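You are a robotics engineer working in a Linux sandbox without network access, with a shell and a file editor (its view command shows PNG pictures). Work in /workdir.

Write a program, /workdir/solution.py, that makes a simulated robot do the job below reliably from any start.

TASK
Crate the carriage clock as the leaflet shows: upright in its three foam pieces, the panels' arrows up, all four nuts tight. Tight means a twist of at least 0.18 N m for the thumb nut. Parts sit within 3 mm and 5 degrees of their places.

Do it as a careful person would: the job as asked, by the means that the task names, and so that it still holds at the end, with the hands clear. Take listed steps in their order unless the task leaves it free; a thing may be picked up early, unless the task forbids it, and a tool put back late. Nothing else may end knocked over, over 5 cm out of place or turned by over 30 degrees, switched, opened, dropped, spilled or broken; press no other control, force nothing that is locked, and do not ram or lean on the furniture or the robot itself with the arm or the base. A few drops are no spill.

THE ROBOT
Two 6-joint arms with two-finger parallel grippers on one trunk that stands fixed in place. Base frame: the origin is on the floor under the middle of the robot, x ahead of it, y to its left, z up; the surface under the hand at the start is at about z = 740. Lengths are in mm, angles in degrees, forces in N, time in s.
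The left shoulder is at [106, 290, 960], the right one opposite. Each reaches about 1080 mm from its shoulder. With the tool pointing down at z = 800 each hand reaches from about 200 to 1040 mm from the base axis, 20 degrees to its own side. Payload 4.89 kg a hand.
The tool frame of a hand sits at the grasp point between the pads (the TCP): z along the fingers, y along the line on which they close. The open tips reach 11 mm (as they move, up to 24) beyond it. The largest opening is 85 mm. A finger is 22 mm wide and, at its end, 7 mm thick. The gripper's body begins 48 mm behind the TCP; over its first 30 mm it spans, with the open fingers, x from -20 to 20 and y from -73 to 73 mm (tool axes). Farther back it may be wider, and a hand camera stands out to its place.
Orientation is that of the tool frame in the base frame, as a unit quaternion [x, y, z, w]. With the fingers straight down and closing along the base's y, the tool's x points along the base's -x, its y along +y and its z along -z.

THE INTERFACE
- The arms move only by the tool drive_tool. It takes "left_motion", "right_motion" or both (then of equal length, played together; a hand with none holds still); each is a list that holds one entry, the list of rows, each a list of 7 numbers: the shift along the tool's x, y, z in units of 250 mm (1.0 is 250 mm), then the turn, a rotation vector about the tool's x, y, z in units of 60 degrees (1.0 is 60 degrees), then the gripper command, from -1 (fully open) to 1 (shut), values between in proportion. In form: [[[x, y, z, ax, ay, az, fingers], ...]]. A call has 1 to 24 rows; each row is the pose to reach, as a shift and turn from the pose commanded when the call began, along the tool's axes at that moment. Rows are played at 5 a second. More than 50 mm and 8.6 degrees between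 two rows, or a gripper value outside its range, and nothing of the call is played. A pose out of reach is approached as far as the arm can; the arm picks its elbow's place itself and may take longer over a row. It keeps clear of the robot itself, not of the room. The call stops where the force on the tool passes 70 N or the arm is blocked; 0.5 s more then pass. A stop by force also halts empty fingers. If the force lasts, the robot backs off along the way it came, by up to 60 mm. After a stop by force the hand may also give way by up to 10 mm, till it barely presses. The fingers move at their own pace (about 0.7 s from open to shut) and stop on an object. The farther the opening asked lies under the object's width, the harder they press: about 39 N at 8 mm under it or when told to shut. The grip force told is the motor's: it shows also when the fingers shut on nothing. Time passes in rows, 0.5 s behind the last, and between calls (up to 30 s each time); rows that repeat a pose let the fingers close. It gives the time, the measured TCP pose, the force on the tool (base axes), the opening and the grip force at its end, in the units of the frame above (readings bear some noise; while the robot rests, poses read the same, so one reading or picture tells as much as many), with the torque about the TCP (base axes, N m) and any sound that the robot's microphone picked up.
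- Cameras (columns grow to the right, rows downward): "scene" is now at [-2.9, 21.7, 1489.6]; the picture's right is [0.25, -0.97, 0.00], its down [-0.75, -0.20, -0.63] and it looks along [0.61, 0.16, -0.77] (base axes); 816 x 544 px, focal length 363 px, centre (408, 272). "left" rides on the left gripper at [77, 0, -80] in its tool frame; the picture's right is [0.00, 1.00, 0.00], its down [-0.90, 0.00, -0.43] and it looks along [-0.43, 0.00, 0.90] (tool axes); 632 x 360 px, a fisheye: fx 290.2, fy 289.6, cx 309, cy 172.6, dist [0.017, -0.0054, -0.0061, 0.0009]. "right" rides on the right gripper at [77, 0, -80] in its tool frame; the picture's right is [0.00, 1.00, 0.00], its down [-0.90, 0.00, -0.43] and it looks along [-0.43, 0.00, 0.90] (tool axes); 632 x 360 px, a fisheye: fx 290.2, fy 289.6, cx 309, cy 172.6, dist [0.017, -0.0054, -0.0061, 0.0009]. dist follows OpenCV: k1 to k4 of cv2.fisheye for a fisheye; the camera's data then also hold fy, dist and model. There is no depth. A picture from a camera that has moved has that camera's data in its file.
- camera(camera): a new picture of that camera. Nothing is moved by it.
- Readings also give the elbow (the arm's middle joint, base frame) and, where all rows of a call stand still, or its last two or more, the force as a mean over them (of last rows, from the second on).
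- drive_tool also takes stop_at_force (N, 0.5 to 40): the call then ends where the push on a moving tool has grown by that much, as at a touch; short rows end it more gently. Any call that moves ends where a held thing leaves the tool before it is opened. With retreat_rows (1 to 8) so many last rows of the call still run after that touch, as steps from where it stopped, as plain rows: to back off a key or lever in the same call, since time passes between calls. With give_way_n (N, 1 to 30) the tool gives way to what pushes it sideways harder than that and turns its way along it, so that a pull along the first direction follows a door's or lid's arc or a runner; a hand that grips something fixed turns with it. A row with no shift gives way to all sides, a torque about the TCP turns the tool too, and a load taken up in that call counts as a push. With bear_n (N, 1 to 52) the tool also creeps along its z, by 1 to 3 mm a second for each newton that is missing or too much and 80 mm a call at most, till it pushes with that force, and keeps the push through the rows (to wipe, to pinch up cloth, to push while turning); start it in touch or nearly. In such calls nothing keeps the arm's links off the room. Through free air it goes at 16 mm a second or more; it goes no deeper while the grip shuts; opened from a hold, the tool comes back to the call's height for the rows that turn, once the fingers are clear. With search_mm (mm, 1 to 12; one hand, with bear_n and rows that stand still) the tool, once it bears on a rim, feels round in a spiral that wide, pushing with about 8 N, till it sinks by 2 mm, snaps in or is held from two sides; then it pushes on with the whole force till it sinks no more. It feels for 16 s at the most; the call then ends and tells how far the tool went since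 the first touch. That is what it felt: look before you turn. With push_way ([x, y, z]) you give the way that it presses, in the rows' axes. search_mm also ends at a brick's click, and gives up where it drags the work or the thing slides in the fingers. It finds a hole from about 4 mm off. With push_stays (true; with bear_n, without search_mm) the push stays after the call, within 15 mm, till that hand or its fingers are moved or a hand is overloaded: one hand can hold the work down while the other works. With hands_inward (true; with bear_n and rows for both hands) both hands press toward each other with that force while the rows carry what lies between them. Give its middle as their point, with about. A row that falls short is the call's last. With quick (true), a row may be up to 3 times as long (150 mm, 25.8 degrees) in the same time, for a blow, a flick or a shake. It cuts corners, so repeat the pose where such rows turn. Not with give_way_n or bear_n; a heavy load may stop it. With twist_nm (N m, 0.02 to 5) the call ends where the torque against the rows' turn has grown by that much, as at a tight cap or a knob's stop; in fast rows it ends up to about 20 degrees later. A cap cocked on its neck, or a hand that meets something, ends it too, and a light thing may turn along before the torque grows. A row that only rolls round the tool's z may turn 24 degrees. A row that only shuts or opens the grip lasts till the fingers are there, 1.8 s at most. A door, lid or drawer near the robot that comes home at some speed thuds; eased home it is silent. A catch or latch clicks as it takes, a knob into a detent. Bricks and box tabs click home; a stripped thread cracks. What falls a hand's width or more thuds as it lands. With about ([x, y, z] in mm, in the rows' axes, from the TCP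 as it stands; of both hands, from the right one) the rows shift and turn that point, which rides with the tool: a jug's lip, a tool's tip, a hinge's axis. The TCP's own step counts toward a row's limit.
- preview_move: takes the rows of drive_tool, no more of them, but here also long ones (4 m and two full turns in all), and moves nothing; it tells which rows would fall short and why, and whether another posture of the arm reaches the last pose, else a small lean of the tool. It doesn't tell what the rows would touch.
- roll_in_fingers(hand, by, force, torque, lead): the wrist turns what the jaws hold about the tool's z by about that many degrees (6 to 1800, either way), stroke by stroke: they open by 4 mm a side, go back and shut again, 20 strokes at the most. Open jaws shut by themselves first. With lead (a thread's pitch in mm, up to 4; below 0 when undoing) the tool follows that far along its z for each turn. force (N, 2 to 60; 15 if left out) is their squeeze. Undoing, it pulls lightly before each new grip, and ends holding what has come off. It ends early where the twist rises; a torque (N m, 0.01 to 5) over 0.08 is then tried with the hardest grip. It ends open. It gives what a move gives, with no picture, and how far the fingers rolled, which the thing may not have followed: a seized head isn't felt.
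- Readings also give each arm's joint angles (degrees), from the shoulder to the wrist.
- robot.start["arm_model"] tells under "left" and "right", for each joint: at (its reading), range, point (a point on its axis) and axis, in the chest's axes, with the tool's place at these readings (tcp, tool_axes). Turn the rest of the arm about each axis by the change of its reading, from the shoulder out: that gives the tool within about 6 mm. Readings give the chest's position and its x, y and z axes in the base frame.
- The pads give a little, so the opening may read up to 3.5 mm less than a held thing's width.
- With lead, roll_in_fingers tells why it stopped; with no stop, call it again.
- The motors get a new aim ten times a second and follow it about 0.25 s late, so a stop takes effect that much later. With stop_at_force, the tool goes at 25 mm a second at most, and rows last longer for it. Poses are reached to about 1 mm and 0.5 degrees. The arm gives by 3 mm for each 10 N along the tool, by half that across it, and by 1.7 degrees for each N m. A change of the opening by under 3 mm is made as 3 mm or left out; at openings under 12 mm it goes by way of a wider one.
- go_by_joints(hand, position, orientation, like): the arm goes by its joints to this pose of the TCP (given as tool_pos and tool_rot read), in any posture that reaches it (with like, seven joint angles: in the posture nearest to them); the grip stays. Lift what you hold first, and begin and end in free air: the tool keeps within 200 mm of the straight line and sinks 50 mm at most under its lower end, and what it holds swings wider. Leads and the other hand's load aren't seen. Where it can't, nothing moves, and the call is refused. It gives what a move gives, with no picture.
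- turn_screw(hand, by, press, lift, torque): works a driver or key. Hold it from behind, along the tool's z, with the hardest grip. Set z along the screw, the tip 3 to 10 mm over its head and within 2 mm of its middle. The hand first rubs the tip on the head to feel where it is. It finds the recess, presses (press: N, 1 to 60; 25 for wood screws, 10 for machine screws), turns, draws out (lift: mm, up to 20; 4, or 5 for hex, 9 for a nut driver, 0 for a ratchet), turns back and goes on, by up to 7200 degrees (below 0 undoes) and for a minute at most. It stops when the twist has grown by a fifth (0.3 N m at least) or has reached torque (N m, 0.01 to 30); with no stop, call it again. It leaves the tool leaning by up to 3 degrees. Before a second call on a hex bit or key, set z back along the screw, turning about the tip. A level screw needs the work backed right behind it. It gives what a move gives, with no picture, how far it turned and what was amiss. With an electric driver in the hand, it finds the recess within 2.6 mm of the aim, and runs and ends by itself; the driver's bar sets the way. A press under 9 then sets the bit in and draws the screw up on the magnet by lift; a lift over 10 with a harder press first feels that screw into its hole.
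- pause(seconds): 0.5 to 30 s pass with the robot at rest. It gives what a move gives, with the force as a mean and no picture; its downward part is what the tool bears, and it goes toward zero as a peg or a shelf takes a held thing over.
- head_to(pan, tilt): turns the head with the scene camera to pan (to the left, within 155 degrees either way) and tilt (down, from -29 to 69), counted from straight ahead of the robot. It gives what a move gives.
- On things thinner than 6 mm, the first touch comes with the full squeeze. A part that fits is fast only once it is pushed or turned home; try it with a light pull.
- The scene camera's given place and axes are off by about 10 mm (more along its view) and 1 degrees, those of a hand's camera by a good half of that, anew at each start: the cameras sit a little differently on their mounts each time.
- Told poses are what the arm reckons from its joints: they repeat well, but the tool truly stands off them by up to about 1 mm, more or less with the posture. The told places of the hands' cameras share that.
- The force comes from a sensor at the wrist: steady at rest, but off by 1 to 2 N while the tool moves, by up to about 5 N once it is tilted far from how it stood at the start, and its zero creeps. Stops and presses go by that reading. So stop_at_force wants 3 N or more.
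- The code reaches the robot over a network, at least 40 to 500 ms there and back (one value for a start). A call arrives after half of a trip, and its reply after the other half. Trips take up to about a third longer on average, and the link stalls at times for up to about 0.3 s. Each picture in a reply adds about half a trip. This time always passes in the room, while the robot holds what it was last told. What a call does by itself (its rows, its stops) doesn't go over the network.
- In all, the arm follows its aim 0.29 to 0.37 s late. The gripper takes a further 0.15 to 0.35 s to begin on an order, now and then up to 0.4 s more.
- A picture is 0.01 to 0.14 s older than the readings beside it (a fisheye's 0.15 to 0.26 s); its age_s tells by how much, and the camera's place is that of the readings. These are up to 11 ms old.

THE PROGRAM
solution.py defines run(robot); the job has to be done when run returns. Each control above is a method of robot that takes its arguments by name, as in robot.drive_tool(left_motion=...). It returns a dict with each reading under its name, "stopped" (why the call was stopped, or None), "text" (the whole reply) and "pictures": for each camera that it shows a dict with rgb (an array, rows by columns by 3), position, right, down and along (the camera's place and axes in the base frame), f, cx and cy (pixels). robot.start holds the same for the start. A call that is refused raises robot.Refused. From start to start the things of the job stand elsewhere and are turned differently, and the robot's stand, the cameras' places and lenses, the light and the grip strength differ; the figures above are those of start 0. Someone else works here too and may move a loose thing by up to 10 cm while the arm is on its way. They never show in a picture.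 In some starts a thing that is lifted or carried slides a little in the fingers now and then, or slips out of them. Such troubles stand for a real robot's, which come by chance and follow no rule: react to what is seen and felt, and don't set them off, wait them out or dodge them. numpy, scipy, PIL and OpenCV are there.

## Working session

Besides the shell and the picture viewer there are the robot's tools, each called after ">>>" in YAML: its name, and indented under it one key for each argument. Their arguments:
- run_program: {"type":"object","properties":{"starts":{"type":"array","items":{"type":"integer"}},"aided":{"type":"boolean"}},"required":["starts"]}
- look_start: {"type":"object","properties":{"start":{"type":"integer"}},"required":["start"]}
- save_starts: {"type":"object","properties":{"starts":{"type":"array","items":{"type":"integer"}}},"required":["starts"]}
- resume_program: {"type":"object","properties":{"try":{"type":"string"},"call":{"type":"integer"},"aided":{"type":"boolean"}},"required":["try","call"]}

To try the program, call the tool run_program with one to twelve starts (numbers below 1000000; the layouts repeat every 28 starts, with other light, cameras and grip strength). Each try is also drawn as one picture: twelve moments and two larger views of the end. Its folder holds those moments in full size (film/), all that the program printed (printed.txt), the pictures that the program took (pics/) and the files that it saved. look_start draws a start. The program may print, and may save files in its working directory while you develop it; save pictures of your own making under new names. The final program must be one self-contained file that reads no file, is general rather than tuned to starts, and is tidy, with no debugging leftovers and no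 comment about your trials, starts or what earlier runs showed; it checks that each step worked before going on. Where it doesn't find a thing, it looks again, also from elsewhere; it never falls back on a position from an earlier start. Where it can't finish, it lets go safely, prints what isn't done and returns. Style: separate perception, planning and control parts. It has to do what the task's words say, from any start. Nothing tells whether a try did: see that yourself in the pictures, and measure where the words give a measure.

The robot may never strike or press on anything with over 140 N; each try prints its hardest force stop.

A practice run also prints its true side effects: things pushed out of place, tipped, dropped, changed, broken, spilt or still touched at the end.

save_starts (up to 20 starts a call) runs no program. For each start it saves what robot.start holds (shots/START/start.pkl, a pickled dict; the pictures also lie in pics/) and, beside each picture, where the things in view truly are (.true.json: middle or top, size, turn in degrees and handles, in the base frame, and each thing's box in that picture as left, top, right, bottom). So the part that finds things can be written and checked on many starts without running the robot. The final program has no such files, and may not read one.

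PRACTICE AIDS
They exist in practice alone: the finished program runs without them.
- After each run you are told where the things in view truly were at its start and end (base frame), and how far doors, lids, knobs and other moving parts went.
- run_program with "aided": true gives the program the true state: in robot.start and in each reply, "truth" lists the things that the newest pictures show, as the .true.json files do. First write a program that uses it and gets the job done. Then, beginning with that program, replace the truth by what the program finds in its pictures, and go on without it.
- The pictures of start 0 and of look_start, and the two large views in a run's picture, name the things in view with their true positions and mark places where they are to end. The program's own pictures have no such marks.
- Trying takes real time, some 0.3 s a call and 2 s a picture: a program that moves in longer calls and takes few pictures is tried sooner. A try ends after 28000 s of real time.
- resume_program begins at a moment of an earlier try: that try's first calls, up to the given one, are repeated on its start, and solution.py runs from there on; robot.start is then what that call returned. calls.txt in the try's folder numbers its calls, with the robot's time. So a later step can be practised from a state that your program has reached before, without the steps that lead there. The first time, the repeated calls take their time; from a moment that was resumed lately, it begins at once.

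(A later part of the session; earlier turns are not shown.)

```bash
cd /workdir; cat src/j_job.py
```

```text
from i_control import *


# ======================================================================
# Control: the job
# ======================================================================

PARKED = {"left": tool_pose((400, 700, 1080)), "right": tool_pose((400, -700, 1080))}
SURVEY_ROWS = ((400, 5), (510, 20), (640, 15), (780, 0))     # x and lean of the tool
SURVEY_Z, SURVEY_APART = 1060.0, 560.0
THREAD_PITCH, NUT_TORQUE = 1.0, 0.3
MOST_TWIST = 2.8        # of a post on its rod
GROOVE_PECKS = (0, 1.1, -1.1, 0, 2.2, -2.2, 3.3, -3.3)       # across a groove, which has 1 mm to spare each way


class Setback(Exception):
    """A step that did not work; with a place, things there have to be looked for anew."""

    def __init__(self, reason, place=None):
        super().__init__(reason)
        self.place = place


class Unfinished(Exception):
    """A step that did not work in several attempts."""


class Job:
    """Packs the crate, one hand at a time."""

    def __init__(self, robot):
        self.link = Link(robot)
        self.arms = {side: Arm(self.link, side) for side in PARKED}
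        self.scene = Scene()
        self.planner = Planner(self.scene, {side: arm.chain for side, arm in self.arms.items()})
        self.to_do = leaflet()
        self.arm = None         # the one at work
        self.surveys = 0

    def run(self):
        self.scene.begin(self.survey())
        self.search_bench("base")
        self.search_bench("post", rounds=1)
        while self.to_do:
            if self.to_do[0].kind == "top":
                self.square_posts()
            self.pack(self.to_do[0])
            self.to_do.pop(0)

    def finish(self):
        """Let go of what is held, and take the hands clear."""
        if self.arm and self.arm.load:
            self.put_back()
        with contextlib.suppress(Setback):
            self.park()

    # ---------------------------------------------------------------- moving about

    def park(self):
        if self.arm:
            self.travel(PARKED[self.arm.side])
            self.arm = None

    def work_with(self, side):
        """Bring one arm to work with the other out of its way, and let it see for itself where the crate is."""
        if self.arm is not self.arms[side]:
            self.park()
            self.arm = self.arms[side]
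            self.travel(self.planner.within_reach(side, tool_pose(self.scene.base.T[:3, 3] + (-40, 0, 230))))
            self.see_crate()

    def travel(self, goal):
        """Go over everything to a tool pose; the way down to it stops at a touch."""
        arm = self.arm
        for _ in range(3):
            points = [arm.tool] + self.planner.route(arm.side, arm.tool, goal, arm.load)
            down = points[-2][2, 3] > goal[2, 3] + 1 and np.linalg.norm((goal - points[-2])[:2, 3]) < 3
            stopped = arm.move(*points[1:len(points) - down]) or down and arm.touch((goal, 40), force=5)
            if not stopped:
                return
            if stopped == FELL_SHORT:
                arm.rise(70)
                arm.unwind()
            elif LOAD_LEFT not in stopped:
                arm.rise(30)
                break
            if arm.load:
                self.see_load()
        raise Setback("the way was blocked", arm.tool[:3, 3])

    # ---------------------------------------------------------------- looking

    def survey(self):
        """Both hands take pictures all over the bench, each time from other places."""
        self.park()
        shift, heading = ((0, 0), (-100, 50), (50, -50))[self.surveys % 3]
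        self.surveys += 1
        views = {arm: [] for arm in self.arms.values()}
        for column, y in enumerate((600, 390, 180)):
            for x, lean in SURVEY_ROWS[::-1 if column % 2 else 1]:
                paths = {}
                for arm, offset, sign in zip(views, (0, -SURVEY_APART), (1, -1)):
                    tool = tool_pose((x, y + offset + shift, SURVEY_Z), sign * heading, (0, lean, 0))
                    paths[arm] = arm.legs([self.planner.within_reach(arm.side, tool)])[0]
                self.link.drive(paths)
                for arm in views:
                    views[arm].append(arm.look())
        self.link.drive({arm: arm.legs([PARKED[arm.side]])[0] for arm in views})
        return list(views.values())

    def search_bench(self, kind, rounds=3):
        """Survey the bench anew while things of a kind are missing."""
        for _ in range(rounds):
            if self.scene.lacking(kind):
                self.scene.search(sum(self.survey(), []), kind if kind != "base" else None)
        if not self.scene.base:
            raise Unfinished("the crate's base was not found")

    def look_around(self, place):
        """Pictures of a place from several sides."""
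        views = []
        for heading, back, z in ((0, -50, 1010), (-80, 50, 1000), (-40, 90, 1020), (0, 40, 970), (40, 90, 1020), (80, 50, 1000)):
            tool = at_height(tool_pose(place, heading) @ pose((back, 0, 0)), z + 70 * bool(self.arm.load))
            self.travel(self.planner.within_reach(self.arm.side, at_most(tool, self.planner.front)))
            views.append(self.arm.look())
        return views

    def see_crate(self, view=None):
        """Find out where the crate stands; tells whether one view was enough."""
        if self.scene.track_crate([view or self.arm.look()], self.arm.load):
            return True
        views = self.look_around(self.scene.base.T[:3, 3])
        if not self.scene.track_crate(views, self.arm.load) and not self.scene.find_crate(views):
            raise Setback("the crate is not where it was")
        return False

    def see_load(self):
        """Find out how the held part lies in the fingers."""
        arm, hold = self.arm, HOLDS[self.arm.load.kind]
        view = arm.look()
        worth = self.scene.track_load(arm.load, view, hold.soft)
        if not (worth > GONE if hold.soft else abs(arm.opening - hold.width) < 4):
            kind, arm.load = arm.load.kind, None
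            arm.set_opening(hold.openings[0])
            raise Setback(f"the {kind} left the fingers", arm.tool[:3, 3])
        return view

    # ---------------------------------------------------------------- handling

    def fetch(self, plan):
        """Go to a part, look at it closely, take it and lift it."""
        self.work_with(plan.side)
        self.approach(plan)
        self.take(plan)
        self.lift(plan)

    def approach(self, plan):
        arm, part, views = self.arm, plan.part, []
        arm.ask_opening(plan.opening_in)
        self.travel(backed(plan.pick, HOVERS[0]))
        for hover in HOVERS:
            planned = plan.pick
            if views and arm.touch((backed(planned, hover), 40)):
                self.draw_back(plan, f"something lies over the {part.kind}")
            views.append(arm.look())
            if self.scene.track(part, views) < SEEN or self.scene.rules_out(part, views[-1]):
                self.draw_back(plan, f"the {part.kind} is not where it was")
            if max(gap(planned, plan.pick)) > 6:
                arm.move(backed(arm.tool, HOVERS[0] + 5 - hover), step=15)
                raise Setback(f"the {part.kind} lies otherwise than planned")

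    def take(self, plan):
        arm, part, hold = self.arm, plan.part, HOLDS[plan.part.kind]
        arm.touch((backed(plan.pick, 30), 6), (backed(plan.pick, 12), 20), (plan.pick, 3))
        short = twist_between(plan.pick, arm.tool)
        note("  short", short)  # dev
        if np.linalg.norm(short[:3]) > 4:
            self.draw_back(plan, f"the fingers did not get to the {part.kind}")
        arm.set_opening(hold.width if hold.soft else 0)
        if abs(arm.opening - hold.width) > 4:
            arm.set_opening(plan.opening_in)
            self.draw_back(plan, f"the fingers did not close on the {part.kind}")
        in_hand = inv(plan.grasp.T @ twist_pose(short * (1, 0, 1, 0, 1, 0)))
        arm.load = Body(part.kind, in_hand, True, HELD_SHAPES.get(part.kind))
        self.taken_from = arm.tool @ in_hand

    def lift(self, plan):
        """Lift what was taken over everything, unless something else hangs on it."""
        arm, part, start = self.arm, plan.part, self.arm.tool
        straight = stood_up(part.T) @ inv(part.T) @ start if part.kind == "panel" and is_upright(part.T) else start
        over = self.planner.lifted(arm.side, straight, arm.load, Skyline(self.scene.without(part)))
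        way = [(straight, 2)] * (gap(start, straight)[0] > 1) + [(shifted(straight, UP * 40) if over is None else over, 30)]
        stopped = arm.touch(*way, force=HOLDS[part.kind].lift)
        if stopped and stopped != FELL_SHORT and LOAD_LEFT not in stopped:
            arm.touch((start, 4), force=8)
            arm.set_opening(plan.opening_in)
            arm.load = None
            self.draw_back(plan, f"the {part.kind} is caught")
        self.scene.bodies.remove(part)
        self.see_load()

    def draw_back(self, plan, reason):
        """Take the open hand away from a part, which is then looked for anew and taken otherwise."""
        self.planner.failed_picks.append(plan.pick)
        behind = -(inv(plan.pick) @ self.arm.tool)[2, 3]
        self.arm.move(backed(self.arm.tool, np.clip(HOVERS[0] - behind, 5, 70)), step=15)
        raise Setback(reason, plan.part.centre)

    def let_go(self, opening):
        """Open the hand and lift it off; gives the part as a body of the scene."""
        arm = self.arm
        part = Body(arm.load.kind, arm.tool @ arm.load.T)
        arm.set_opening(opening)
        arm.load = None
        self.scene.bodies.append(part)
        arm.move(shifted(arm.tool, UP * 25), shifted(arm.tool, UP * 60), step=15)
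        return part

    def stand_on_bench(self, plan):
        arm = self.arm
        self.travel(shifted(plan.goal @ inv(arm.load.T), UP * 25))
        self.see_load()
        goal = plan.goal @ inv(arm.load.T)
        arm.touch((shifted(goal, UP * 10), 5), (shifted(goal, -UP * 6), 1.5), force=3)
        note("  stands", (arm.tool - goal)[:3, 3])  # dev
        part = self.let_go(plan.opening_out)
        part.T = set_down(part.kind, plan.goal[None])[0][0]

    def put_back(self):
        """Return the held part to where it was taken."""
        arm = self.arm
        goal = self.taken_from @ inv(arm.load.T)
        arm.move(*self.planner.route(arm.side, arm.tool, shifted(goal, UP * 60), arm.load))
        arm.touch((shifted(goal, UP * 12), 20), (shifted(goal, -UP * 3), 1.5))
        self.let_go(HOLDS[arm.load.kind].openings[-1])

    # ---------------------------------------------------------------- putting in

    def aim(self, plan, in_slot=pose()):
        """The tool's pose when the held part is in its slot, or at a pose in the slot's frame."""
        slot = plan.slot
        return self.scene.base.T @ shifted(slot.T, (*slot.bias, 0)) @ in_slot @ plan.goal @ inv(self.arm.load.T)

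    def line_up(self, plan):
        """Bring the held part from over the rods to just over its slot, by pictures that show both."""
        arm, slot = self.arm, plan.slot
        self.travel(shifted(self.aim(plan), UP * (slot.over_rods + 22)))
        for look in range(4):
            view = self.see_load()
            if slot.kind != "top" and not self.see_crate(view):
                self.travel(shifted(self.aim(plan), UP * (slot.over_rods + 22)))
                continue
            goal = shifted(self.aim(plan), UP * (slot.entry + 11))
            off = np.linalg.norm((goal - arm.tool)[:2, 3]) + gap(goal, arm.tool)[1]
            note("  off", off, (goal - arm.tool)[:3, 3])  # dev
            if abs(arm.tool[2, 3] - goal[2, 3]) < 5 and (off < 2.5 or look >= 2):
                return
            if arm.touch((at_height(goal, max(arm.tool[2, 3] - 3, goal[2, 3] + 6)), 4), (goal, 40), force=5):
                arm.rise(20)
                break
        self.see_load()
        raise Setback(f"something is in the {slot.kind}'s way", self.scene.base.T[:3, 3])

    def lower(self, slot, goal):
        """Lower the held part, slowly past each ledge; tells how far over the goal it stopped."""
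        arm, end = self.arm, slot.release or -2.5
        levels = [level for ledge in slot.ledges for level in ((ledge + 4, 40), (ledge - 3, 1.5))] + [(6, 40)]
        height = arm.tool[2, 3] - goal[2, 3]
        stretches = [(z, step) for z, step in levels if end < z < height] + [(end, 40 if slot.release else 1.5)]
        arm.touch(*[(shifted(goal, UP * z), step) for z, step in stretches], force=slot.push)
        note("  height", arm.tool[2, 3] - goal[2, 3])  # dev
        return arm.tool[2, 3] - goal[2, 3]

    def slide_in(self, plan, goal):
        """Lower the held part to its seat, pecking round for the way where it sticks; tells whether it got there."""
        arm, slot, stuck_at = self.arm, plan.slot, math.inf
        for _ in range(10):
            height = self.lower(slot, goal)
            if height < slot.release + 3:
                return True
            if height > stuck_at - 1.5:
                self.see_load()
                goal = at_height(goal, self.aim(plan)[2, 3])
                height, depth = arm.tool[2, 3] - goal[2, 3], 3 + slot.push / 2
                if height < slot.release + 3:
                    return True
                bottom = max(height - depth, -2.5)
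                ways = [shifted(goal, self.scene.base.T[:3, :3] @ aside + UP * bottom) for aside in slot.asides]
                found = arm.peck(ways, slot.push, 1.5, height - bottom - 2.5)
                if found is None:
                    return height < slot.release + 7
                goal, height = at_height(ways[found], goal[2, 3]), math.inf
            stuck_at = height
        return False

    def start_panel(self, plan):
        """Feel one lower corner of a panel into its groove, then the other; gives the tool's pose at the seat."""
        arm, top = self.arm, plan.slot.entry
        end = min((1, -1), key=lambda end: self.planner.awkward(arm.side, self.aim(plan, panel_by_corner(end, 0, 0, top, 6))))

        def by_corner(*where):
            return self.aim(plan, panel_by_corner(end, *where))

        arm.touch((by_corner(-2, 0, top + 4, 6), 2.5))
        first = arm.peck([by_corner(-2, aside, top - 5, 6) for aside in GROOVE_PECKS], 3.5, 0.7, 2)
        if first is None:
            return None
        aside = GROOVE_PECKS[first]
        arm.touch((by_corner(0.1, aside, top - 5, 4), 1.2), force=7)
        ways = [(0.1 + 0.15 * k, aside, top - 12, 4, across / 2) for k, across in enumerate(GROOVE_PECKS)]
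        second = arm.peck([by_corner(*way) for way in ways], 3.5, 0.7, 2)
        if second is None:
            return None
        outward, swing = ways[second][0] / 2, ways[second][4]
        arm.touch((by_corner(outward, aside, top - 12, 0, swing), 1.5), force=plan.slot.push)
        return by_corner(outward, aside, 0, 0, swing)

    def start_nut(self, slot, goal):
        """Set a nut on its rod, feeling round for it where it bears; tells whether it got on."""
        arm = self.arm
        self.lower(slot, goal)
        for width in (2, 3, 4):
            if arm.tool[2, 3] - goal[2, 3] > 10:
                arm.feel_in(width)
        return arm.tool[2, 3] - goal[2, 3] <= 10

    def insert(self, plan):
        """Bring the held part to its seat, or as near to it as it goes if it can't be drawn out again."""
        arm, slot = self.arm, plan.slot
        for _ in range(2):
            self.line_up(plan)
            goal = self.start_panel(plan) if slot.kind == "panel" else self.aim(plan)
            if goal is not None and (self.start_nut(slot, goal) if slot.kind == "nut" else self.slide_in(plan, goal)):
                return
            over = at_height(arm.tool, self.aim(plan)[2, 3] + slot.over_rods + 22)
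            if all(arm.touch((over, 20), force=slot.push + 3) for _ in range(4)):
                return
        raise Setback(f"the {slot.kind} did not go in", self.scene.base.T[:3, 3])

    def run_down(self):
        """Turn a nut that sits on its rod until it is tight; tells whether it got so."""
        arm = self.arm
        for call in range(5):
            reply = arm.roll(1080, THREAD_PITCH, NUT_TORQUE)
            note("  rolled", reply["text"][:400].replace("\n", " "))  # dev
            if reply["stopped"]:
                return True
            if not call:
                arm.rise(2.5)
        return False

    def check(self, part, slot):
        """Look whether a part that was let go sits in its slot; in doubt, from several sides."""
        if self.scene.seat(part, slot, [self.arm.look()]):
            return
        views = self.look_around(self.scene.base.T[:3, 3])
        if not self.scene.seat(part, slot, views):
            self.scene.search(views, slot.kind)
            raise Setback(f"the {slot.kind} does not sit right")

    # ---------------------------------------------------------------- the steps

    def choose(self, slot):
        """The next move toward filling a slot; what lies in the crate is taken out first."""
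        if not self.scene.loose(slot.kind):
            self.search_bench(slot.kind, rounds=1)
        parts, side = self.scene.loose(slot.kind), self.arm and self.arm.side
        inside = self.planner.in_the_way()
        others, own = [part for part in inside if part not in parts], [part for part in inside if part in parts]
        plan = (others and self.planner.by_way_of_bench(others, side)[1]
                or own and self.planner.next_move(own, slot, side) or self.planner.next_move(parts, slot, side))
        if not plan:
            raise Setback(f"no way was found to take the {slot.kind}", parts[0].centre if parts else None)
        return plan

    def pack(self, slot):
        """Fill one slot, with as many attempts as are sensible."""
        for _ in range(10):
            try:
                plan = self.choose(slot)
                self.fetch(plan)
                if not plan.slot:
                    self.stand_on_bench(plan)
                    continue
                self.insert(plan)
                fast = slot.kind != "nut" or self.run_down()
                self.check(self.let_go(plan.opening_out), slot)
                if not fast:
                    raise Unfinished("a nut does not get tight")
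                return
            except Setback as setback:
                print(f"{slot.kind}: {setback}")
                self.recover(setback, slot.kind)
        raise Unfinished(f"the {slot.kind} could not be put in")

    def square_posts(self):
        """Turn back the posts that the panels have twisted on their rods."""
        for _ in range(5):
            with contextlib.suppress(Setback):
                self.scene.track_crate(self.look_around(self.scene.base.T[:3, 3]))
                post = max(self.scene.packed("post"), key=self.scene.twist)
                note("  twists", np.array([twist_between(p.seat, p.T)[5] for p in self.scene.packed("post")]))  # dev
                plan = self.scene.twist(post) > MOST_TWIST and self.planner.by_the_edge(post, self.arm.side)
                if not plan:
                    return
                self.work_with(plan.side)
                self.approach(plan)
                self.take(plan)
                post.T, self.arm.load = post.seat, None
                self.arm.move(plan.pick)
                self.arm.set_opening(plan.opening_in)
                self.arm.rise(70)

    def recover(self, setback, kind):
        """Free the hand, and look anew at the place where a step failed."""
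        if self.arm and self.arm.load:
            self.put_back()
        if self.arm and setback.place is not None:
            with contextlib.suppress(Setback):
                views = self.look_around(setback.place)
                if np.linalg.norm((setback.place - self.scene.base.centre)[:2]) < 120:
                    self.scene.track_crate(views)
                self.scene.search(views, kind)


def run(robot):
    job = Job(robot)
    try:
        job.run()
    except (Unfinished, robot.Refused) as trouble:
        print(f"Stopped: {trouble}.")
    job.finish()
    print("Not done: " + ", ".join(slot.kind for slot in job.to_do) if job.to_do else "The clock is crated.")
```

```bash
cd /workdir; cat src/d_finding.py src/e_scene.py
```

```text
from c_camera import *


# ======================================================================
# Perception: finding the parts
# ======================================================================

def picture_lines(view):
    """The straight edges in a picture, as pairs of rays in the camera's frame."""
    focal, middle = view.lens.focal[0], np.array([440.0, 250.0])
    flat = grid_points(np.arange(2 * middle[1]), np.arange(2 * middle[0]))[:, ::-1] - middle
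    source = view.lens.project(np.column_stack([flat, np.full(len(flat), focal)]).astype(np.float32))
    straight = cv2.remap(view.rgb, source.reshape(int(2 * middle[1]), -1, 2), None, cv2.INTER_LINEAR)
    detector = cv2.createLineSegmentDetector()
    found = [detector.detect((np.sqrt(straight[..., k] + 12.0) * 15.5).astype(np.uint8))[0] for k in (0, 2)]
    ends = np.concatenate([f.reshape(-1, 2, 2) for f in found if f is not None] + [np.zeros((0, 2, 2))]) - middle
    rays = unit(np.concatenate([ends, np.full((len(ends), 2, 1), focal)], 2))
    long = np.linalg.norm(rays[:, 0] - rays[:, 1], axis=1) * focal > 12
    return rays[long & view.clear[view.cells(view.lens.project(rays.mean(1)))]]


def points_along(lines, count):
    shares = np.linspace(0, 1, 2 * count + 1)[1::2, None]
    return lines[:, :1] * (1 - shares) + lines[:, 1:] * shares


def line_votes(lines, views):
    """How many of the views show an edge along each line in space."""
    points = points_along(lines.astype(np.float32), 6)
    votes = np.zeros(len(lines))
    for view in views:
        pixels = view.project(points)
        nearness = view.edge_nearness(pixels, np.gradient(pixels, axis=1)) * view.clear[view.cells(pixels)]
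        votes += np.clip(2.5 * nearness.mean(1) - 1, 0, 1)
    return votes


def space_lines(views):
    """Straight edges over the bench, as pairs of points: each is cut by two views and confirmed by more."""
    eyes = np.array([view.camera[:3, 3] for view in views])
    rays = [picture_lines(view) @ view.camera[:3, :3].T for view in views]
    normals = [unit(np.cross(r[:, 0], r[:, 1])) for r in rays]
    found = []
    for a, eye in enumerate(eyes):
        near = np.argsort(np.linalg.norm(eyes - eye, axis=1))[1:10]
        lines, owners = [np.zeros((0, 2, 3))], [np.zeros(0, int)]
        for b in near[:5]:
            slopes = np.einsum("aek,bk->abe", rays[a], normals[b])
            ranges = (normals[b] @ (eyes[b] - eye))[:, None] / np.where(np.abs(slopes) > 0.06, slopes, np.inf)
            heights = eye[2] + ranges * rays[a][:, None, :, 2]
            i, j = np.nonzero(((ranges > 100) & (ranges < 800) & (heights > TABLE_Z - 6)).all(2))
            cut = eye + ranges[i, j, :, None] * rays[a][i]
            way = rays[b][j, 1] - rays[b][j, 0]
            shares = np.einsum("nek,nk->ne", unit(cut - eyes[b]) - rays[b][j, :1], way) / (way * way).sum(1)[:, None]
            overlap = np.diff(np.clip(shares, 0, 1))[:, 0] > 0.4 * np.maximum(np.ptp(shares, axis=1), 1)
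            lines.append(cut[overlap])
            owners.append(i[overlap])
        lines, owners = np.concatenate(lines), np.concatenate(owners)
        votes = line_votes(lines, [views[b] for b in near])
        order = np.argsort(-votes)
        best = order[np.unique(owners[order], return_index=True)[1]]
        found += [(votes[k], lines[k]) for k in best if votes[k] > min(2.4, 0.7 * len(near))]
    lines = np.array([line for _, line in sorted(found, key=lambda f: -f[0])]).reshape(-1, 2, 3)
    return lines[distinct(np.hstack([lines.mean(1), np.abs(lines[:, 1] - lines[:, 0]) / 2]), 3.0)]


def distinct(points, radius):
    """Indices of the points that have no earlier one within a radius."""
    pairs = cKDTree(points).query_pairs(radius, output_type="ndarray")
    return np.setdiff1d(np.arange(len(points)), pairs[:, 1])


@dataclass
class Look:
    """How a kind of thing looks, how many there are, and on what heights over the bench it is kept."""
    count: int
    colour: str
    rests: tuple = (0.0,)
    spread: tuple = RESTING
    mark: tuple = None       # a box that is white on one side only: the dial, the label
    doubt: float = 0.03      # how much merit a wrong pose can gain from reflections and shadows


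LOOKS = {
    "base": Look(1, "plywood"),
    "cradle": Look(1, "black"),
    "collar": Look(1, "white"),
    "pad": Look(1, "pink"),
    "clock": Look(1, "brass", mark=block(24, 0, 26, 50, y=-22.5), doubt=0.12),
    "top": Look(1, "plywood", mark=block(76, 30, 6, 6, y=-32)),
    "bar": Look(2, "mahogany"),
    "post": Look(4, "pine", (0.0, 8.0)),
    "panel": Look(4, "plywood", (6.0,), (8, 8, 0.7, 4, 0.5, 5)),
    "rack": Look(1, "plywood"),
    "pegboard": Look(1, "plywood"),
    "nut": Look(4, "red", doubt=0.07),
}
LIKELY, SURE = 0.45, 0.58      # merits of a find


def frames_along(ways, hints):
    """Rotations with their x along the ways and their y nearest to the hints."""
    x = unit(ways)
    y = unit(hints - x * (x * hints).sum(-1, keepdims=True))
    return np.stack([x, y, np.cross(x, y)], -1)


def place_all(stack, points):
    return points @ stack[:, :3, :3].transpose(0, 2, 1) + stack[:, None, :3, 3]


def guesses_on_lines(shape, lines, roll_step):
    """Poses that lay an edge of a shape along a line, from one of its ends."""
    ridges = np.array(shape.ridges)
    ridges = np.concatenate([ridges, ridges[:, [1, 0, 2]]])
    lines = np.concatenate([lines, lines[:, ::-1]])
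    sizes, lengths = (np.linalg.norm(a[:, 1] - a[:, 0], axis=1) for a in (ridges, lines))
    i, j = np.nonzero((sizes > 22) & (lengths[:, None] > 0.45 * sizes) & (lengths[:, None] < sizes + 8))
    ours = frames_along(ridges[:, 1] - ridges[:, 0], ridges[:, 2]).transpose(0, 2, 1)
    theirs = frames_along(lines[:, 1] - lines[:, 0], np.array([0.01, 0.0, 1.0]))
    for roll in range(0, 360, roll_step):
        rots = (theirs @ rot_x(roll))[i] @ ours[j]
        yield poses(lines[i, 0] - np.einsum("nab,nb->na", rots, ridges[j, 0]), rots)


def guesses_for_nuts(views, highest):
    """Poses of a nut, flat and tipped, wherever the views agree on red."""
    eyes = np.array([view.camera[:3, 3] for view in views])
    spots = [np.zeros((0, 3))]
    for view in views:
        pixels = np.argwhere(cv2.erode((view.mask("red") & view.clear).astype(np.uint8), np.ones((5, 5))))[::5, ::-1]
        spots += [view.hits_plane(pixels, z) for z in np.arange(TABLE_Z + 7, highest + 15, 7)]
    spots = np.unique(np.rint(np.concatenate(spots) / 3.5), axis=0) * 3.5
    spots = spots[np.linalg.norm(spots[:, None, :2] - eyes[:, :2], axis=2).min(1) < 300]
    spots = spots[colour_share(spots[:, None] + grid_points((-5, 5), (-5, 5), (0,)), views, "red") > 0.6]
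    for tip, heading in [(0, 0)] + list(itertools.product(range(25, 180, 22), range(0, 360, 30))):
        rot = rot_z(heading) @ rot_y(tip)
        yield poses(spots - rot @ SHAPES["nut"].centre, rot)


def heights_of(shape, stack):
    """How far a shape's lowest corner lies over the bench in each pose."""
    return (stack[:, 2, :3] @ shape.hull.T).min(1) + stack[:, 2, 3] - TABLE_Z


def is_upright(T):
    return T[..., 2, 2] > math.cos(math.radians(8))


def set_down(kind, stack):
    """Poses that are nearly those of a thing as it is kept, made so exactly; and which these are."""
    shape, rests = SHAPES[kind], np.array(LOOKS[kind].rests)
    if kind == "post":
        stack = np.where(stack[:, 2:3, 2:3] < 0, stack @ END_OVER_END, stack)
    misfit = stack[:, 2, 3, None] + shape.bounds[0, 2] - TABLE_Z - rests
    kept = is_upright(stack) & (np.abs(misfit).min(1) < 9)
    level = stack.copy()
    level[:, :3, :3] = frames_along(stack[:, :3, 0] * (1, 1, 0), np.cross(UP, stack[:, :3, 0]))
    level[:, :3, 3] += (stack[:, :3, :3] - level[:, :3, :3]) @ (shape.bounds[1] * UP)
    level[:, 2, 3] = TABLE_Z + rests[np.abs(misfit).argmin(1)] - shape.bounds[0, 2]
    return np.where(kept[:, None, None], level, stack), kept


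def inside_share(points, bodies, margin):
    """For each set of points in a stack: the share that lies in the bodies, or within a margin of them."""
    flat = points.reshape(-1, 3)
    inside = np.zeros(len(flat), bool)
    for body in bodies:
        local = apply(inv(body.world), flat)
        near = within(local, body.shape.bounds, margin)
        inside[near] |= box_distance(local[near], body.shape.solids) < margin
    return inside.reshape(points.shape[:-1]).mean(-1)


def climb(body, views, spread, rounds=(1.0, 0.6, 0.3), count=300, riders=()):
    """Move a body to the pose with the most edge votes among random ones around it, ever nearer."""
    random = np.random.default_rng(1)
    pivot = pose(body.shape.centre)
    shapes = [(body.shape, pose())] + [(rider.shape, rider.T) for rider in riders]
    for scale in rounds:
        twists = random.normal(size=(count, 6)) * spread * scale * (np.arange(count) > 0)[:, None]
        moves = pivot @ poses(twists[:, :3], spin(twists[:, 3:])) @ inv(pivot)
        votes = sum(edge_votes(shape, body.pose_in(view) @ moves @ T, view, 90)[0]
                    for view in views for shape, T in shapes)
        body.T = body.T @ moves[votes.argmax()]


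def best_views(body, views, count):
    """The nearest of the views that show most of a body; where its colour is missing, something may hide it."""
    def worth(view):
        cells = view.cells(view.project(apply(body.world, body.shape.inner[:20])))
        shown = view.clear[cells] * (0.6 + 0.4 * view.mask(LOOKS[body.kind].colour)[cells])
        return shown.mean() / np.linalg.norm(body.centre - view.camera[:3, 3])
    return sorted(views, key=worth, reverse=True)[:count]


def shown_share(body, view, others):
    """How much of a body a view should show."""
    points = apply(body.world, body.shape.inner[:30])
    others = [other for other in others if other is not body]
    return (view.clear[view.cells(view.project(points))] & ~hidden(points, view, others)).mean()


def seen_share(points, colour, views, others):
    """Like colour_share for one set of points, without those that other bodies hide."""
    hits, seen = 0, 3
    for view in views:
        cells = view.cells(view.project(points))
        shown = view.clear[cells] & ~hidden(points, view, others)
        hits, seen = hits + (view.mask(colour)[cells] & shown).sum(), seen + shown.sum()
    return hits / seen


def merit(body, views, others, colour_needed=0.77):
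    """How well edges and colour speak for a body that was just fitted."""
    points = apply(body.pose_in(views[0]), body.shape.inner[:60])
    others = [other for other in others if other is not body]
    return body.support * min(1.0, seen_share(points, LOOKS[body.kind].colour, views, others) / colour_needed)


def groove_contrast(post, views):
    """How much a standing post's upper end differs, where its two grooves should be, from the wood beside them."""
    top = post.shape.bounds[1, 2] * np.sign(post.T[2, 2])
    spots = apply(post.T, [[(12, aside, top) for aside in (0, -8, 8)], [(aside, 12, top) for aside in (0, -8, 8)]])
    tints = np.array([sample(view.tints, view.project(spots)) for view in views])
    return np.abs(tints[:, :, :1] - tints[:, :, 1:]).sum(-1).min(-1).sum(-1).mean()


def turn_right_way(body, views, others, handicap=0.0):
    """Of the quarter turns about a body's own axis, take the one that its grooves or marks speak for."""
    mark = LOOKS[body.kind].mark
    if body.kind != "post" and not mark:
        return
    others = [other for other in others if other is not body]
    turns = [Body(body.kind, body.world @ pose(rot=rot_z(turn))) for turn in range(0, 360, 90)]
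    worth = []
    for turned in turns:
        fit({}, views, others, [turned], reaches=())
        worth.append(turned.support - handicap * bool(worth))
        if mark:
            spots = apply(turned.T, grid_points(*[np.linspace(*ends, 4) for ends in np.reshape(mark, (3, 2))]))
            plain = seen_share(spots, LOOKS[body.kind].colour, views, others + [turned])
            worth[-1] += seen_share(spots, "paper", views, others + [turned]) - plain
        elif abs(turned.T[2, 2]) > 0.9:
            worth[-1] += 0.05 * groove_contrast(turned, views)
    best = int(np.argmax(worth))
    body.T, body.support = body.T @ pose(rot=rot_z(90 * best)), turns[best].support


class Finder:
    """Finds things in a set of views."""

    def __init__(self, views):
        self.views = views
        self.lines = space_lines(views)
        self._edges = {}

    def unexplained(self, view, known):
        """Mask of the pixels that a view shows, and on which no edge of a known body lies."""
        taken = np.zeros(view.clear.shape, np.uint8)
        for body in known:
            if (body, view) not in self._edges:
                self._edges[body, view] = view.cells(visible_edges(body, view, ())[2])
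            taken[self._edges[body, view]] = 1
        return view.clear & (cv2.dilate(taken, np.ones((5, 5))) == 0)

    def promise(self, kind, stack, known, count):
        """For each pose: how many of its edges the views show, above all those views that show its colour."""
        shape, votes, seen = SHAPES[kind], np.zeros(len(stack)), np.full(len(stack), count / 2)
        points = place_all(stack, shape.inner[:count // 4])
        for view in self.views:
            near = np.linalg.norm(stack[:, :2, 3] - view.camera[:2, 3], axis=1) < 340
            weight = colour_share(points[near], [view], LOOKS[kind].colour)
            more = edge_votes(shape, stack[near], view, count, self.unexplained(view, known))
            votes[near] += more[0] * weight
            seen[near] += more[1] * (0.3 + 0.7 * weight)
        return votes / seen

    def guesses(self, kind, known, anyhow):
        """Likely poses, the best first: as things are kept, or lying anyhow and anywhere."""
        shape, colour = SHAPES[kind], LOOKS[kind].colour
        highest = 190 if anyhow else 20
        tumbles = anyhow or kind in ("post", "nut")
        if kind == "nut":
            stacks = guesses_for_nuts(self.views, TABLE_Z + highest)
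        else:
            points = points_along(self.lines, 4)
            around = points[:, None] + grid_points((-4, 4), (-4, 4), (0,))[:, None]
            fresh = inside_share(points, known, 3.0) < 0.7
            fresh &= colour_share(around, self.views, colour).max(1) > 0.4
            stacks = guesses_on_lines(shape, self.lines[fresh], 15 if tumbles else 90)
        likely = []
        for stack in stacks:
            stack, kept = set_down(kind, stack)
            heights = heights_of(shape, stack)
            stack = stack[kept | tumbles & (heights > -5) & (heights < highest)]
            likely.append(stack)
        stack = np.concatenate(likely)
        stack = stack[np.unique(np.rint(self.signature(shape, stack) / 3), axis=0, return_index=True)[1]]
        stack = stack[np.argsort(-self.promise(kind, stack, known, 24))[:6000]]
        free = inside_share(place_all(stack, shape.inner[:16]), known, -1.0) < 0.2
        stack = stack[np.argsort(-self.promise(kind, stack, known, 96) * free)[:1500]]
        return stack[distinct(self.signature(shape, stack), 5.0)]

    @staticmethod
    def signature(shape, stack):
        """Numbers that are alike for poses that fill the same room."""
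        arms = stack[:, :3, :3] * (shape.bounds[1] - shape.centre)
        spread = (arms @ arms.transpose(0, 2, 1))[:, [0, 1, 2, 0, 0, 1], [0, 1, 2, 1, 2, 2]] / shape.radius
        twist = (np.abs(arms[:, :2]).sum(2) if shape.ridges else np.zeros((len(stack), 0)))
        return np.hstack([place_all(stack, shape.centre[None])[:, 0], spread, twist])

    def settle(self, body, known, colour_needed=0.77):
        """Fit a guess to the views; tells its merit."""
        views = best_views(body, self.views, 6)
        for reaches in ((5, 3), (3, 2)):
            level, kept = set_down(body.kind, body.T[None])
            body.T = level[0]
            spread = LOOKS[body.kind].spread if kept[0] else FREE
            if reaches[0] > 3:
                climb(body, views, np.minimum(spread, (4, 4, 4, 3, 3, 3)))
            else:
                turn_right_way(body, views, known)
            fit({body: spread}, views, known, reaches=reaches)
        return merit(body, views, known, colour_needed)

    def find(self, kind, count, known, least, anyhow=False):
        """Up to so many bodies of a kind that are not among the known ones and have some merit."""
        tried = []

        def clashes(body, bodies):
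            return inside_share(apply(body.T, body.shape.inner[:40])[None], bodies, 0.5)[0] > 0.25

        for T in self.guesses(kind, known, anyhow):
            sure = [body for worth, body in tried if worth > SURE]
            if len(sure) >= count and len(tried) > count + 1 or len(tried) > 8 + 3 * count:
                break
            body = Body(kind, T)
            if not clashes(body, sure):
                tried.append((self.settle(body, known + sure), body))
        found = []
        self.tried = tried  # dev
        for worth, body in sorted(tried, key=lambda t: -t[0]):
            if worth > least and len(found) < count and not clashes(body, known + found):
                found.append(body)
                body.worth = worth  # dev
        return found

    def add_missing(self, bodies, kinds, least, anyhow=False):
        """Add to a list of bodies what it lacks of some kinds."""
        for kind in kinds:
            lacking = LOOKS[kind].count - sum(body.kind == kind for body in bodies)
            if lacking > 0:
                bodies += self.find(kind, lacking, bodies, least, anyhow)
from d_finding import *


# ======================================================================
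# Perception: what is known about the bench
# ======================================================================

BENCH_GRID = (np.arange(300.0, 800, 10), np.arange(-500.0, 700, 10))
LARGE_KINDS = ("base", "cradle", "collar", "pad", "clock", "top", "bar")
SEEN, GONE = 0.40, 0.27     # merits of a body that a close view confirms, and rules out
SOME_COLOUR = 0.35          # the share of its colour that a known body still shows in shade or glare
SEATED = (0.6, 0.6, 0.02, 0.02, 0.02, 1.5)      # the play of a part in the crate
LYING = (2, 2, 2, 2, 2, 2)

# How a held part may lie otherwise than thought, in the tool's axes.
FIRM = (0.3, 0.1, 0.01, 0.01, 0.01, 0.01)
SANK = (0.7, 0.2, 2.5, 0.3, 0.1, 0.3)
SLID = (2, 0.3, 3, 0.4, 0.6, 0.5)
TIPPED = (2, 0.3, 3, 0.4, 3, 0.5)
FLOATING = (1.5, 0.4, 4, 0.4, 1.5, 0.6)


def in_tool_axes(body, spread):
    """The covariance of a held body's pose."""
    back = inv(body.T)
    carry = block_diag(back[:3, :3], back[:3, :3])
    carry[:3, 3:] = np.radians(np.cross(back[:3, 3], back[:3, :3].T).T)
    return carry @ np.diag(np.square(spread)) @ carry.T


class Scene:
    """The bodies on the bench and in the crate, clutter that is none of them, and where the bench is bare."""

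    def __init__(self):
        self.bodies = []
        self.clutter = np.zeros((0, 3))
        self.bare = np.zeros([len(axis) for axis in BENCH_GRID], bool)

    @property
    def base(self):
        return next((body for body in self.bodies if body.kind == "base"), None)

    def loose(self, kind):
        return [body for body in self.bodies if body.kind == kind and not body.sits_on]

    def packed(self, *kinds):
        return [body for body in self.bodies if body.sits_on and (body.kind in kinds or not kinds)]

    def lacking(self, kind):
        return LOOKS[kind].count - sum(body.kind == kind for body in self.bodies)

    def twist(self, part):
        """By how much a packed part is turned on its seat."""
        return gap(part.seat, part.T)[1]

    def without(self, *bodies):
        return [body for body in self.bodies if body not in bodies]

    def begin(self, views_by_hand):
        """Calibrate the hands' cameras on a first survey, and find what it shows."""
        pads, views = [], sum(views_by_hand, [])
        for own in views_by_hand:
            pads += calibrate_on_fingers(own)
            calibrate_tint(own)
        finder = Finder(views)
        finder.add_missing(self.bodies, LARGE_KINDS, SURE)
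        free = {**{view.mount: MOUNT_SPREAD for view in views}, **{body: RESTING for body in self.bodies}}
        fit(free, views, fixed=pads, arm_spread=ARM_SPREAD, reaches=(4, 3, 2))
        self._find(finder)
        self._map(finder)

    def search(self, views, wanted=None):
        """Bring the loose things up to date with new views; a wanted kind is sought lying anyhow, too."""
        finder = Finder(views)
        for body in [body for body in self.bodies if body.kind != "base" and not body.sits_on]:
            near = best_views(body, views, 4)
            if sum(shown_share(body, view, self.bodies) > 0.4 for view in near) >= 3:
                if finder.settle(body, self.bodies, SOME_COLOUR) < SEEN - LOOKS[body.kind].doubt:
                    self.bodies.remove(body)
        self._find(finder)
        if wanted:
            finder.add_missing(self.bodies, [wanted], LIKELY, anyhow=True)
        self.clutter = self._unexplained(self.clutter)

    def _find(self, finder):
        had_base = self.base
        for least in (SURE, LIKELY):
            finder.add_missing(self.bodies, LOOKS, least)
        if self.base and not had_base or not self.packed():
            self._face_robot()

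    def _face_robot(self):
        """The base looks the same from four sides: its front is the side that faces the robot."""
        if self.base:
            off = -90 - yaw_of(self.base.T)
            self.base.T = self.base.T @ pose(rot=rot_z(off - wrap(off, 90)))

    def _unexplained(self, points):
        return points[inside_share(points[:, None], self.bodies, 9.0) == 0]

    def _map(self, finder):
        lengths = np.linalg.norm(finder.lines[:, 1] - finder.lines[:, 0], axis=1)
        points = np.concatenate([np.linspace(*line, int(length / 6) + 2) for line, length in zip(finder.lines, lengths)]
                                + [np.zeros((0, 3))])
        points = self._unexplained(points[points[:, 2] > TABLE_Z + 15])
        self.clutter = points[cKDTree(points).query_ball_point(points, 15, return_length=True) > 9]
        spots = grid_points(*BENCH_GRID, [TABLE_Z])
        hits, seen = np.zeros(len(spots)), np.zeros(len(spots))
        for view in finder.views:
            cells = view.cells(view.project(spots))
            shown = view.clear[cells] & (np.linalg.norm(spots[:, :2] - view.camera[:2, 3], axis=1) < 280)
            shown[shown] = ~hidden(spots[shown], view, self.bodies)
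            hits, seen = hits + (view.mask("mat")[cells] & shown), seen + shown
        covered = inside_share(spots[:, None], self.bodies, 10.0) > 0
        self.bare = ndimage.binary_closing(((hits > 0.6 * seen) | covered).reshape(self.bare.shape))

    def bare_spots(self, radius):
        """Points of the bench that have nothing but the job's things within a radius."""
        room = ndimage.distance_transform_edt(self.bare, sampling=10.0)
        return grid_points(*BENCH_GRID, [TABLE_Z])[room.ravel() > radius]

    def track(self, part, views):
        """Refit a part to close views, if they show it there or nearby; tells its merit."""
        level, kept = set_down(part.kind, part.T[None])
        kept = kept[0] and not part.sits_on and part.T[2, 2] > 0
        spread = np.minimum(LOOKS[part.kind].spread if kept else LYING, 3)
        start, tried = part.T, []
        for width in (0, 1, 4):
            part.T = level[0] if kept and part.kind != "panel" else start
            if width:
                climb(part, views, np.where(spread < 2, spread, spread * width), (1.0, 0.5, 0.25, 0.12), 500)
            fit({part: spread}, views, self.bodies, reaches=(6, 4, 3, 2))
            tried.append((merit(part, views, self.bodies, SOME_COLOUR) - LOOKS[part.kind].doubt * bool(width), part.T))
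            if tried[-1][0] > 0.73 - LOOKS[part.kind].doubt:
                break
        worth, found = max(tried, key=lambda t: t[0])
        part.T = found if worth > SEEN else start
        if worth > SEEN and part.kind == "post" and abs(part.world[2, 2]) > 0.9:
            turn_right_way(part, views, self.bodies, 0.04 if part.sits_on else 0.0)
        note("  track", part.kind, [round(t[0], 2) for t in tried], twist_between(start, part.T))  # dev
        return worth

    def rules_out(self, part, view):
        fit({}, [view], self.bodies, [part], reaches=())
        return merit(part, [view], self.bodies, SOME_COLOUR) < GONE

    @staticmethod
    def slips(load, view):
        """Guesses at how a held part lies, each with its spread and with the merit that it has to gain."""
        start, doubt, down = load.T, LOOKS[load.kind].doubt, -view.tool[2, :3]
        if load.kind == "panel":
            return [(start, FIRM, 0)] + [(shifted(start, drop * down), SANK, doubt) for drop in (0, 4, 8)]
        slips = grid_points((0, -5, 5, -10, 10), (0, -5, 5, 10), (0, -6, 6, -12, 12, -20, 20))
        pivot = pose((0, 0, tip_reach(view.opening) - 10))
        stack = pivot @ poses(slips[:, [0, 0, 1]] * (1, 0, 1), spin(slips[:, 2:] * (0, 1, 0))) @ inv(pivot) @ start
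        votes = edge_votes(load.shape, view.tool @ stack, view, 400)[0]
        return [(start, FIRM, 0), (start, SLID, doubt / 2), (shifted(start, 5 * down), SLID, doubt),
                (start, TIPPED, doubt + 0.04)] + [(T, TIPPED, doubt + 0.06) for T in stack[np.argsort(-votes)[:4]]]

    def track_load(self, load, view, floating):
        """Refit a held part, which keeps its place unless the view shows that it slid; tells its merit."""
        start, doubt, tried = load.T, LOOKS[load.kind].doubt, []
        for load.T, spread, handicap in self.slips(load, view):
            fit({load: in_tool_axes(load, FLOATING if floating else spread)}, [view], self.bodies,
                reaches=(10, 6, 3, 2) if handicap else (5, 3, 2))
            tried.append((merit(load, [view], self.bodies, SOME_COLOUR) - handicap, load.T))
            if len(tried) == 4 and max(worth for worth, _ in tried) > 0.75 - 2 * doubt:
                break
        worth, found = max(tried, key=lambda t: t[0])
        load.T = found if worth > GONE else start
        note("  load", load.kind, np.round([t[0] for t in tried], 2), twist_between(pose(), found @ inv(start)))  # dev
        return worth

    def seat(self, part, slot, views):
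        """Count a part as packed if the views show it in its slot, else as loose where it seems to be."""
        part.T, part.seat, part.sits_on = slot.T, slot.T, self.base
        self.track_crate(views)
        seated, worth, doubt = part.T, merit(part, views, self.bodies, SOME_COLOUR), LOOKS[part.kind].doubt
        elsewhere = self.track(part, views) > worth + doubt + 0.04 and gap(seated, part.T)[0] > 2.5
        elsewhere |= gap(seated, part.T)[1] > 45
        off = np.abs(twist_between(slot.T, seated))
        note("  seated", slot.kind, round(worth, 2), elsewhere, twist_between(slot.T, seated))  # dev
        if worth > SEEN - doubt and not elsewhere:
            part.T = seated
            if off[:2].max() < slot.play[0] and off[5] < slot.play[1]:
                return True
        part.T, part.sits_on = part.world, None
        return False

    def track_crate(self, views, load=None):
        """Refit the base and what is packed on it; tells whether the views show them there or nearby."""
        base, packed = self.base, self.packed()
        crate, others = [base] + packed, self.bodies + ([load] if load else [])
        base.T = flat_pose(*base.T[:2, 3], TABLE_Z, yaw_of(base.T))
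        start, tried = [base.T] + [blend(part.seat, part.T, 0.5) for part in packed], []
        for width in (0, 1, 4):
            for body, T in zip(crate, start):
                body.T = T
            if width:
                climb(base, views, np.multiply((4, 4, 0, 0, 0, 2), width), (1.0, 0.5, 0.25, 0.12), 400,
                      self.packed("post", "top", "bar"))
            free = {base: (2, 2, 0.5, 0.08, 0.08, 1), **{part: SEATED for part in packed}}
            matches = fit(free, views, others, reaches=(5, 3, 2))
            votes = np.concatenate([match.agreement() for match in matches] + [np.zeros(10)])
            tried.append((votes.mean() - 0.02 * width, [body.T for body in crate]))
            if tried[0][0] > 0.58:
                break
        worth, found = max(tried, key=lambda t: t[0])
        for body, T in zip(crate, found if worth > SEEN else start):
            body.T = T
        note("  crate", [round(t[0], 2) for t in tried], len(votes), twist_between(start[0], found[0]))  # dev
        return worth > SEEN

    def find_crate(self, views):
        """Look for a crate that has been moved far; tells whether it was found."""
        base = self.base
        for found in Finder(views).find("base", 1, self.without(base, *self.packed()), LIKELY - 0.1):
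            off = yaw_of(base.T) - yaw_of(found.T)
            base.T = found.T @ pose(rot=rot_z(off - wrap(off, 90)))
            return True
        return False
```

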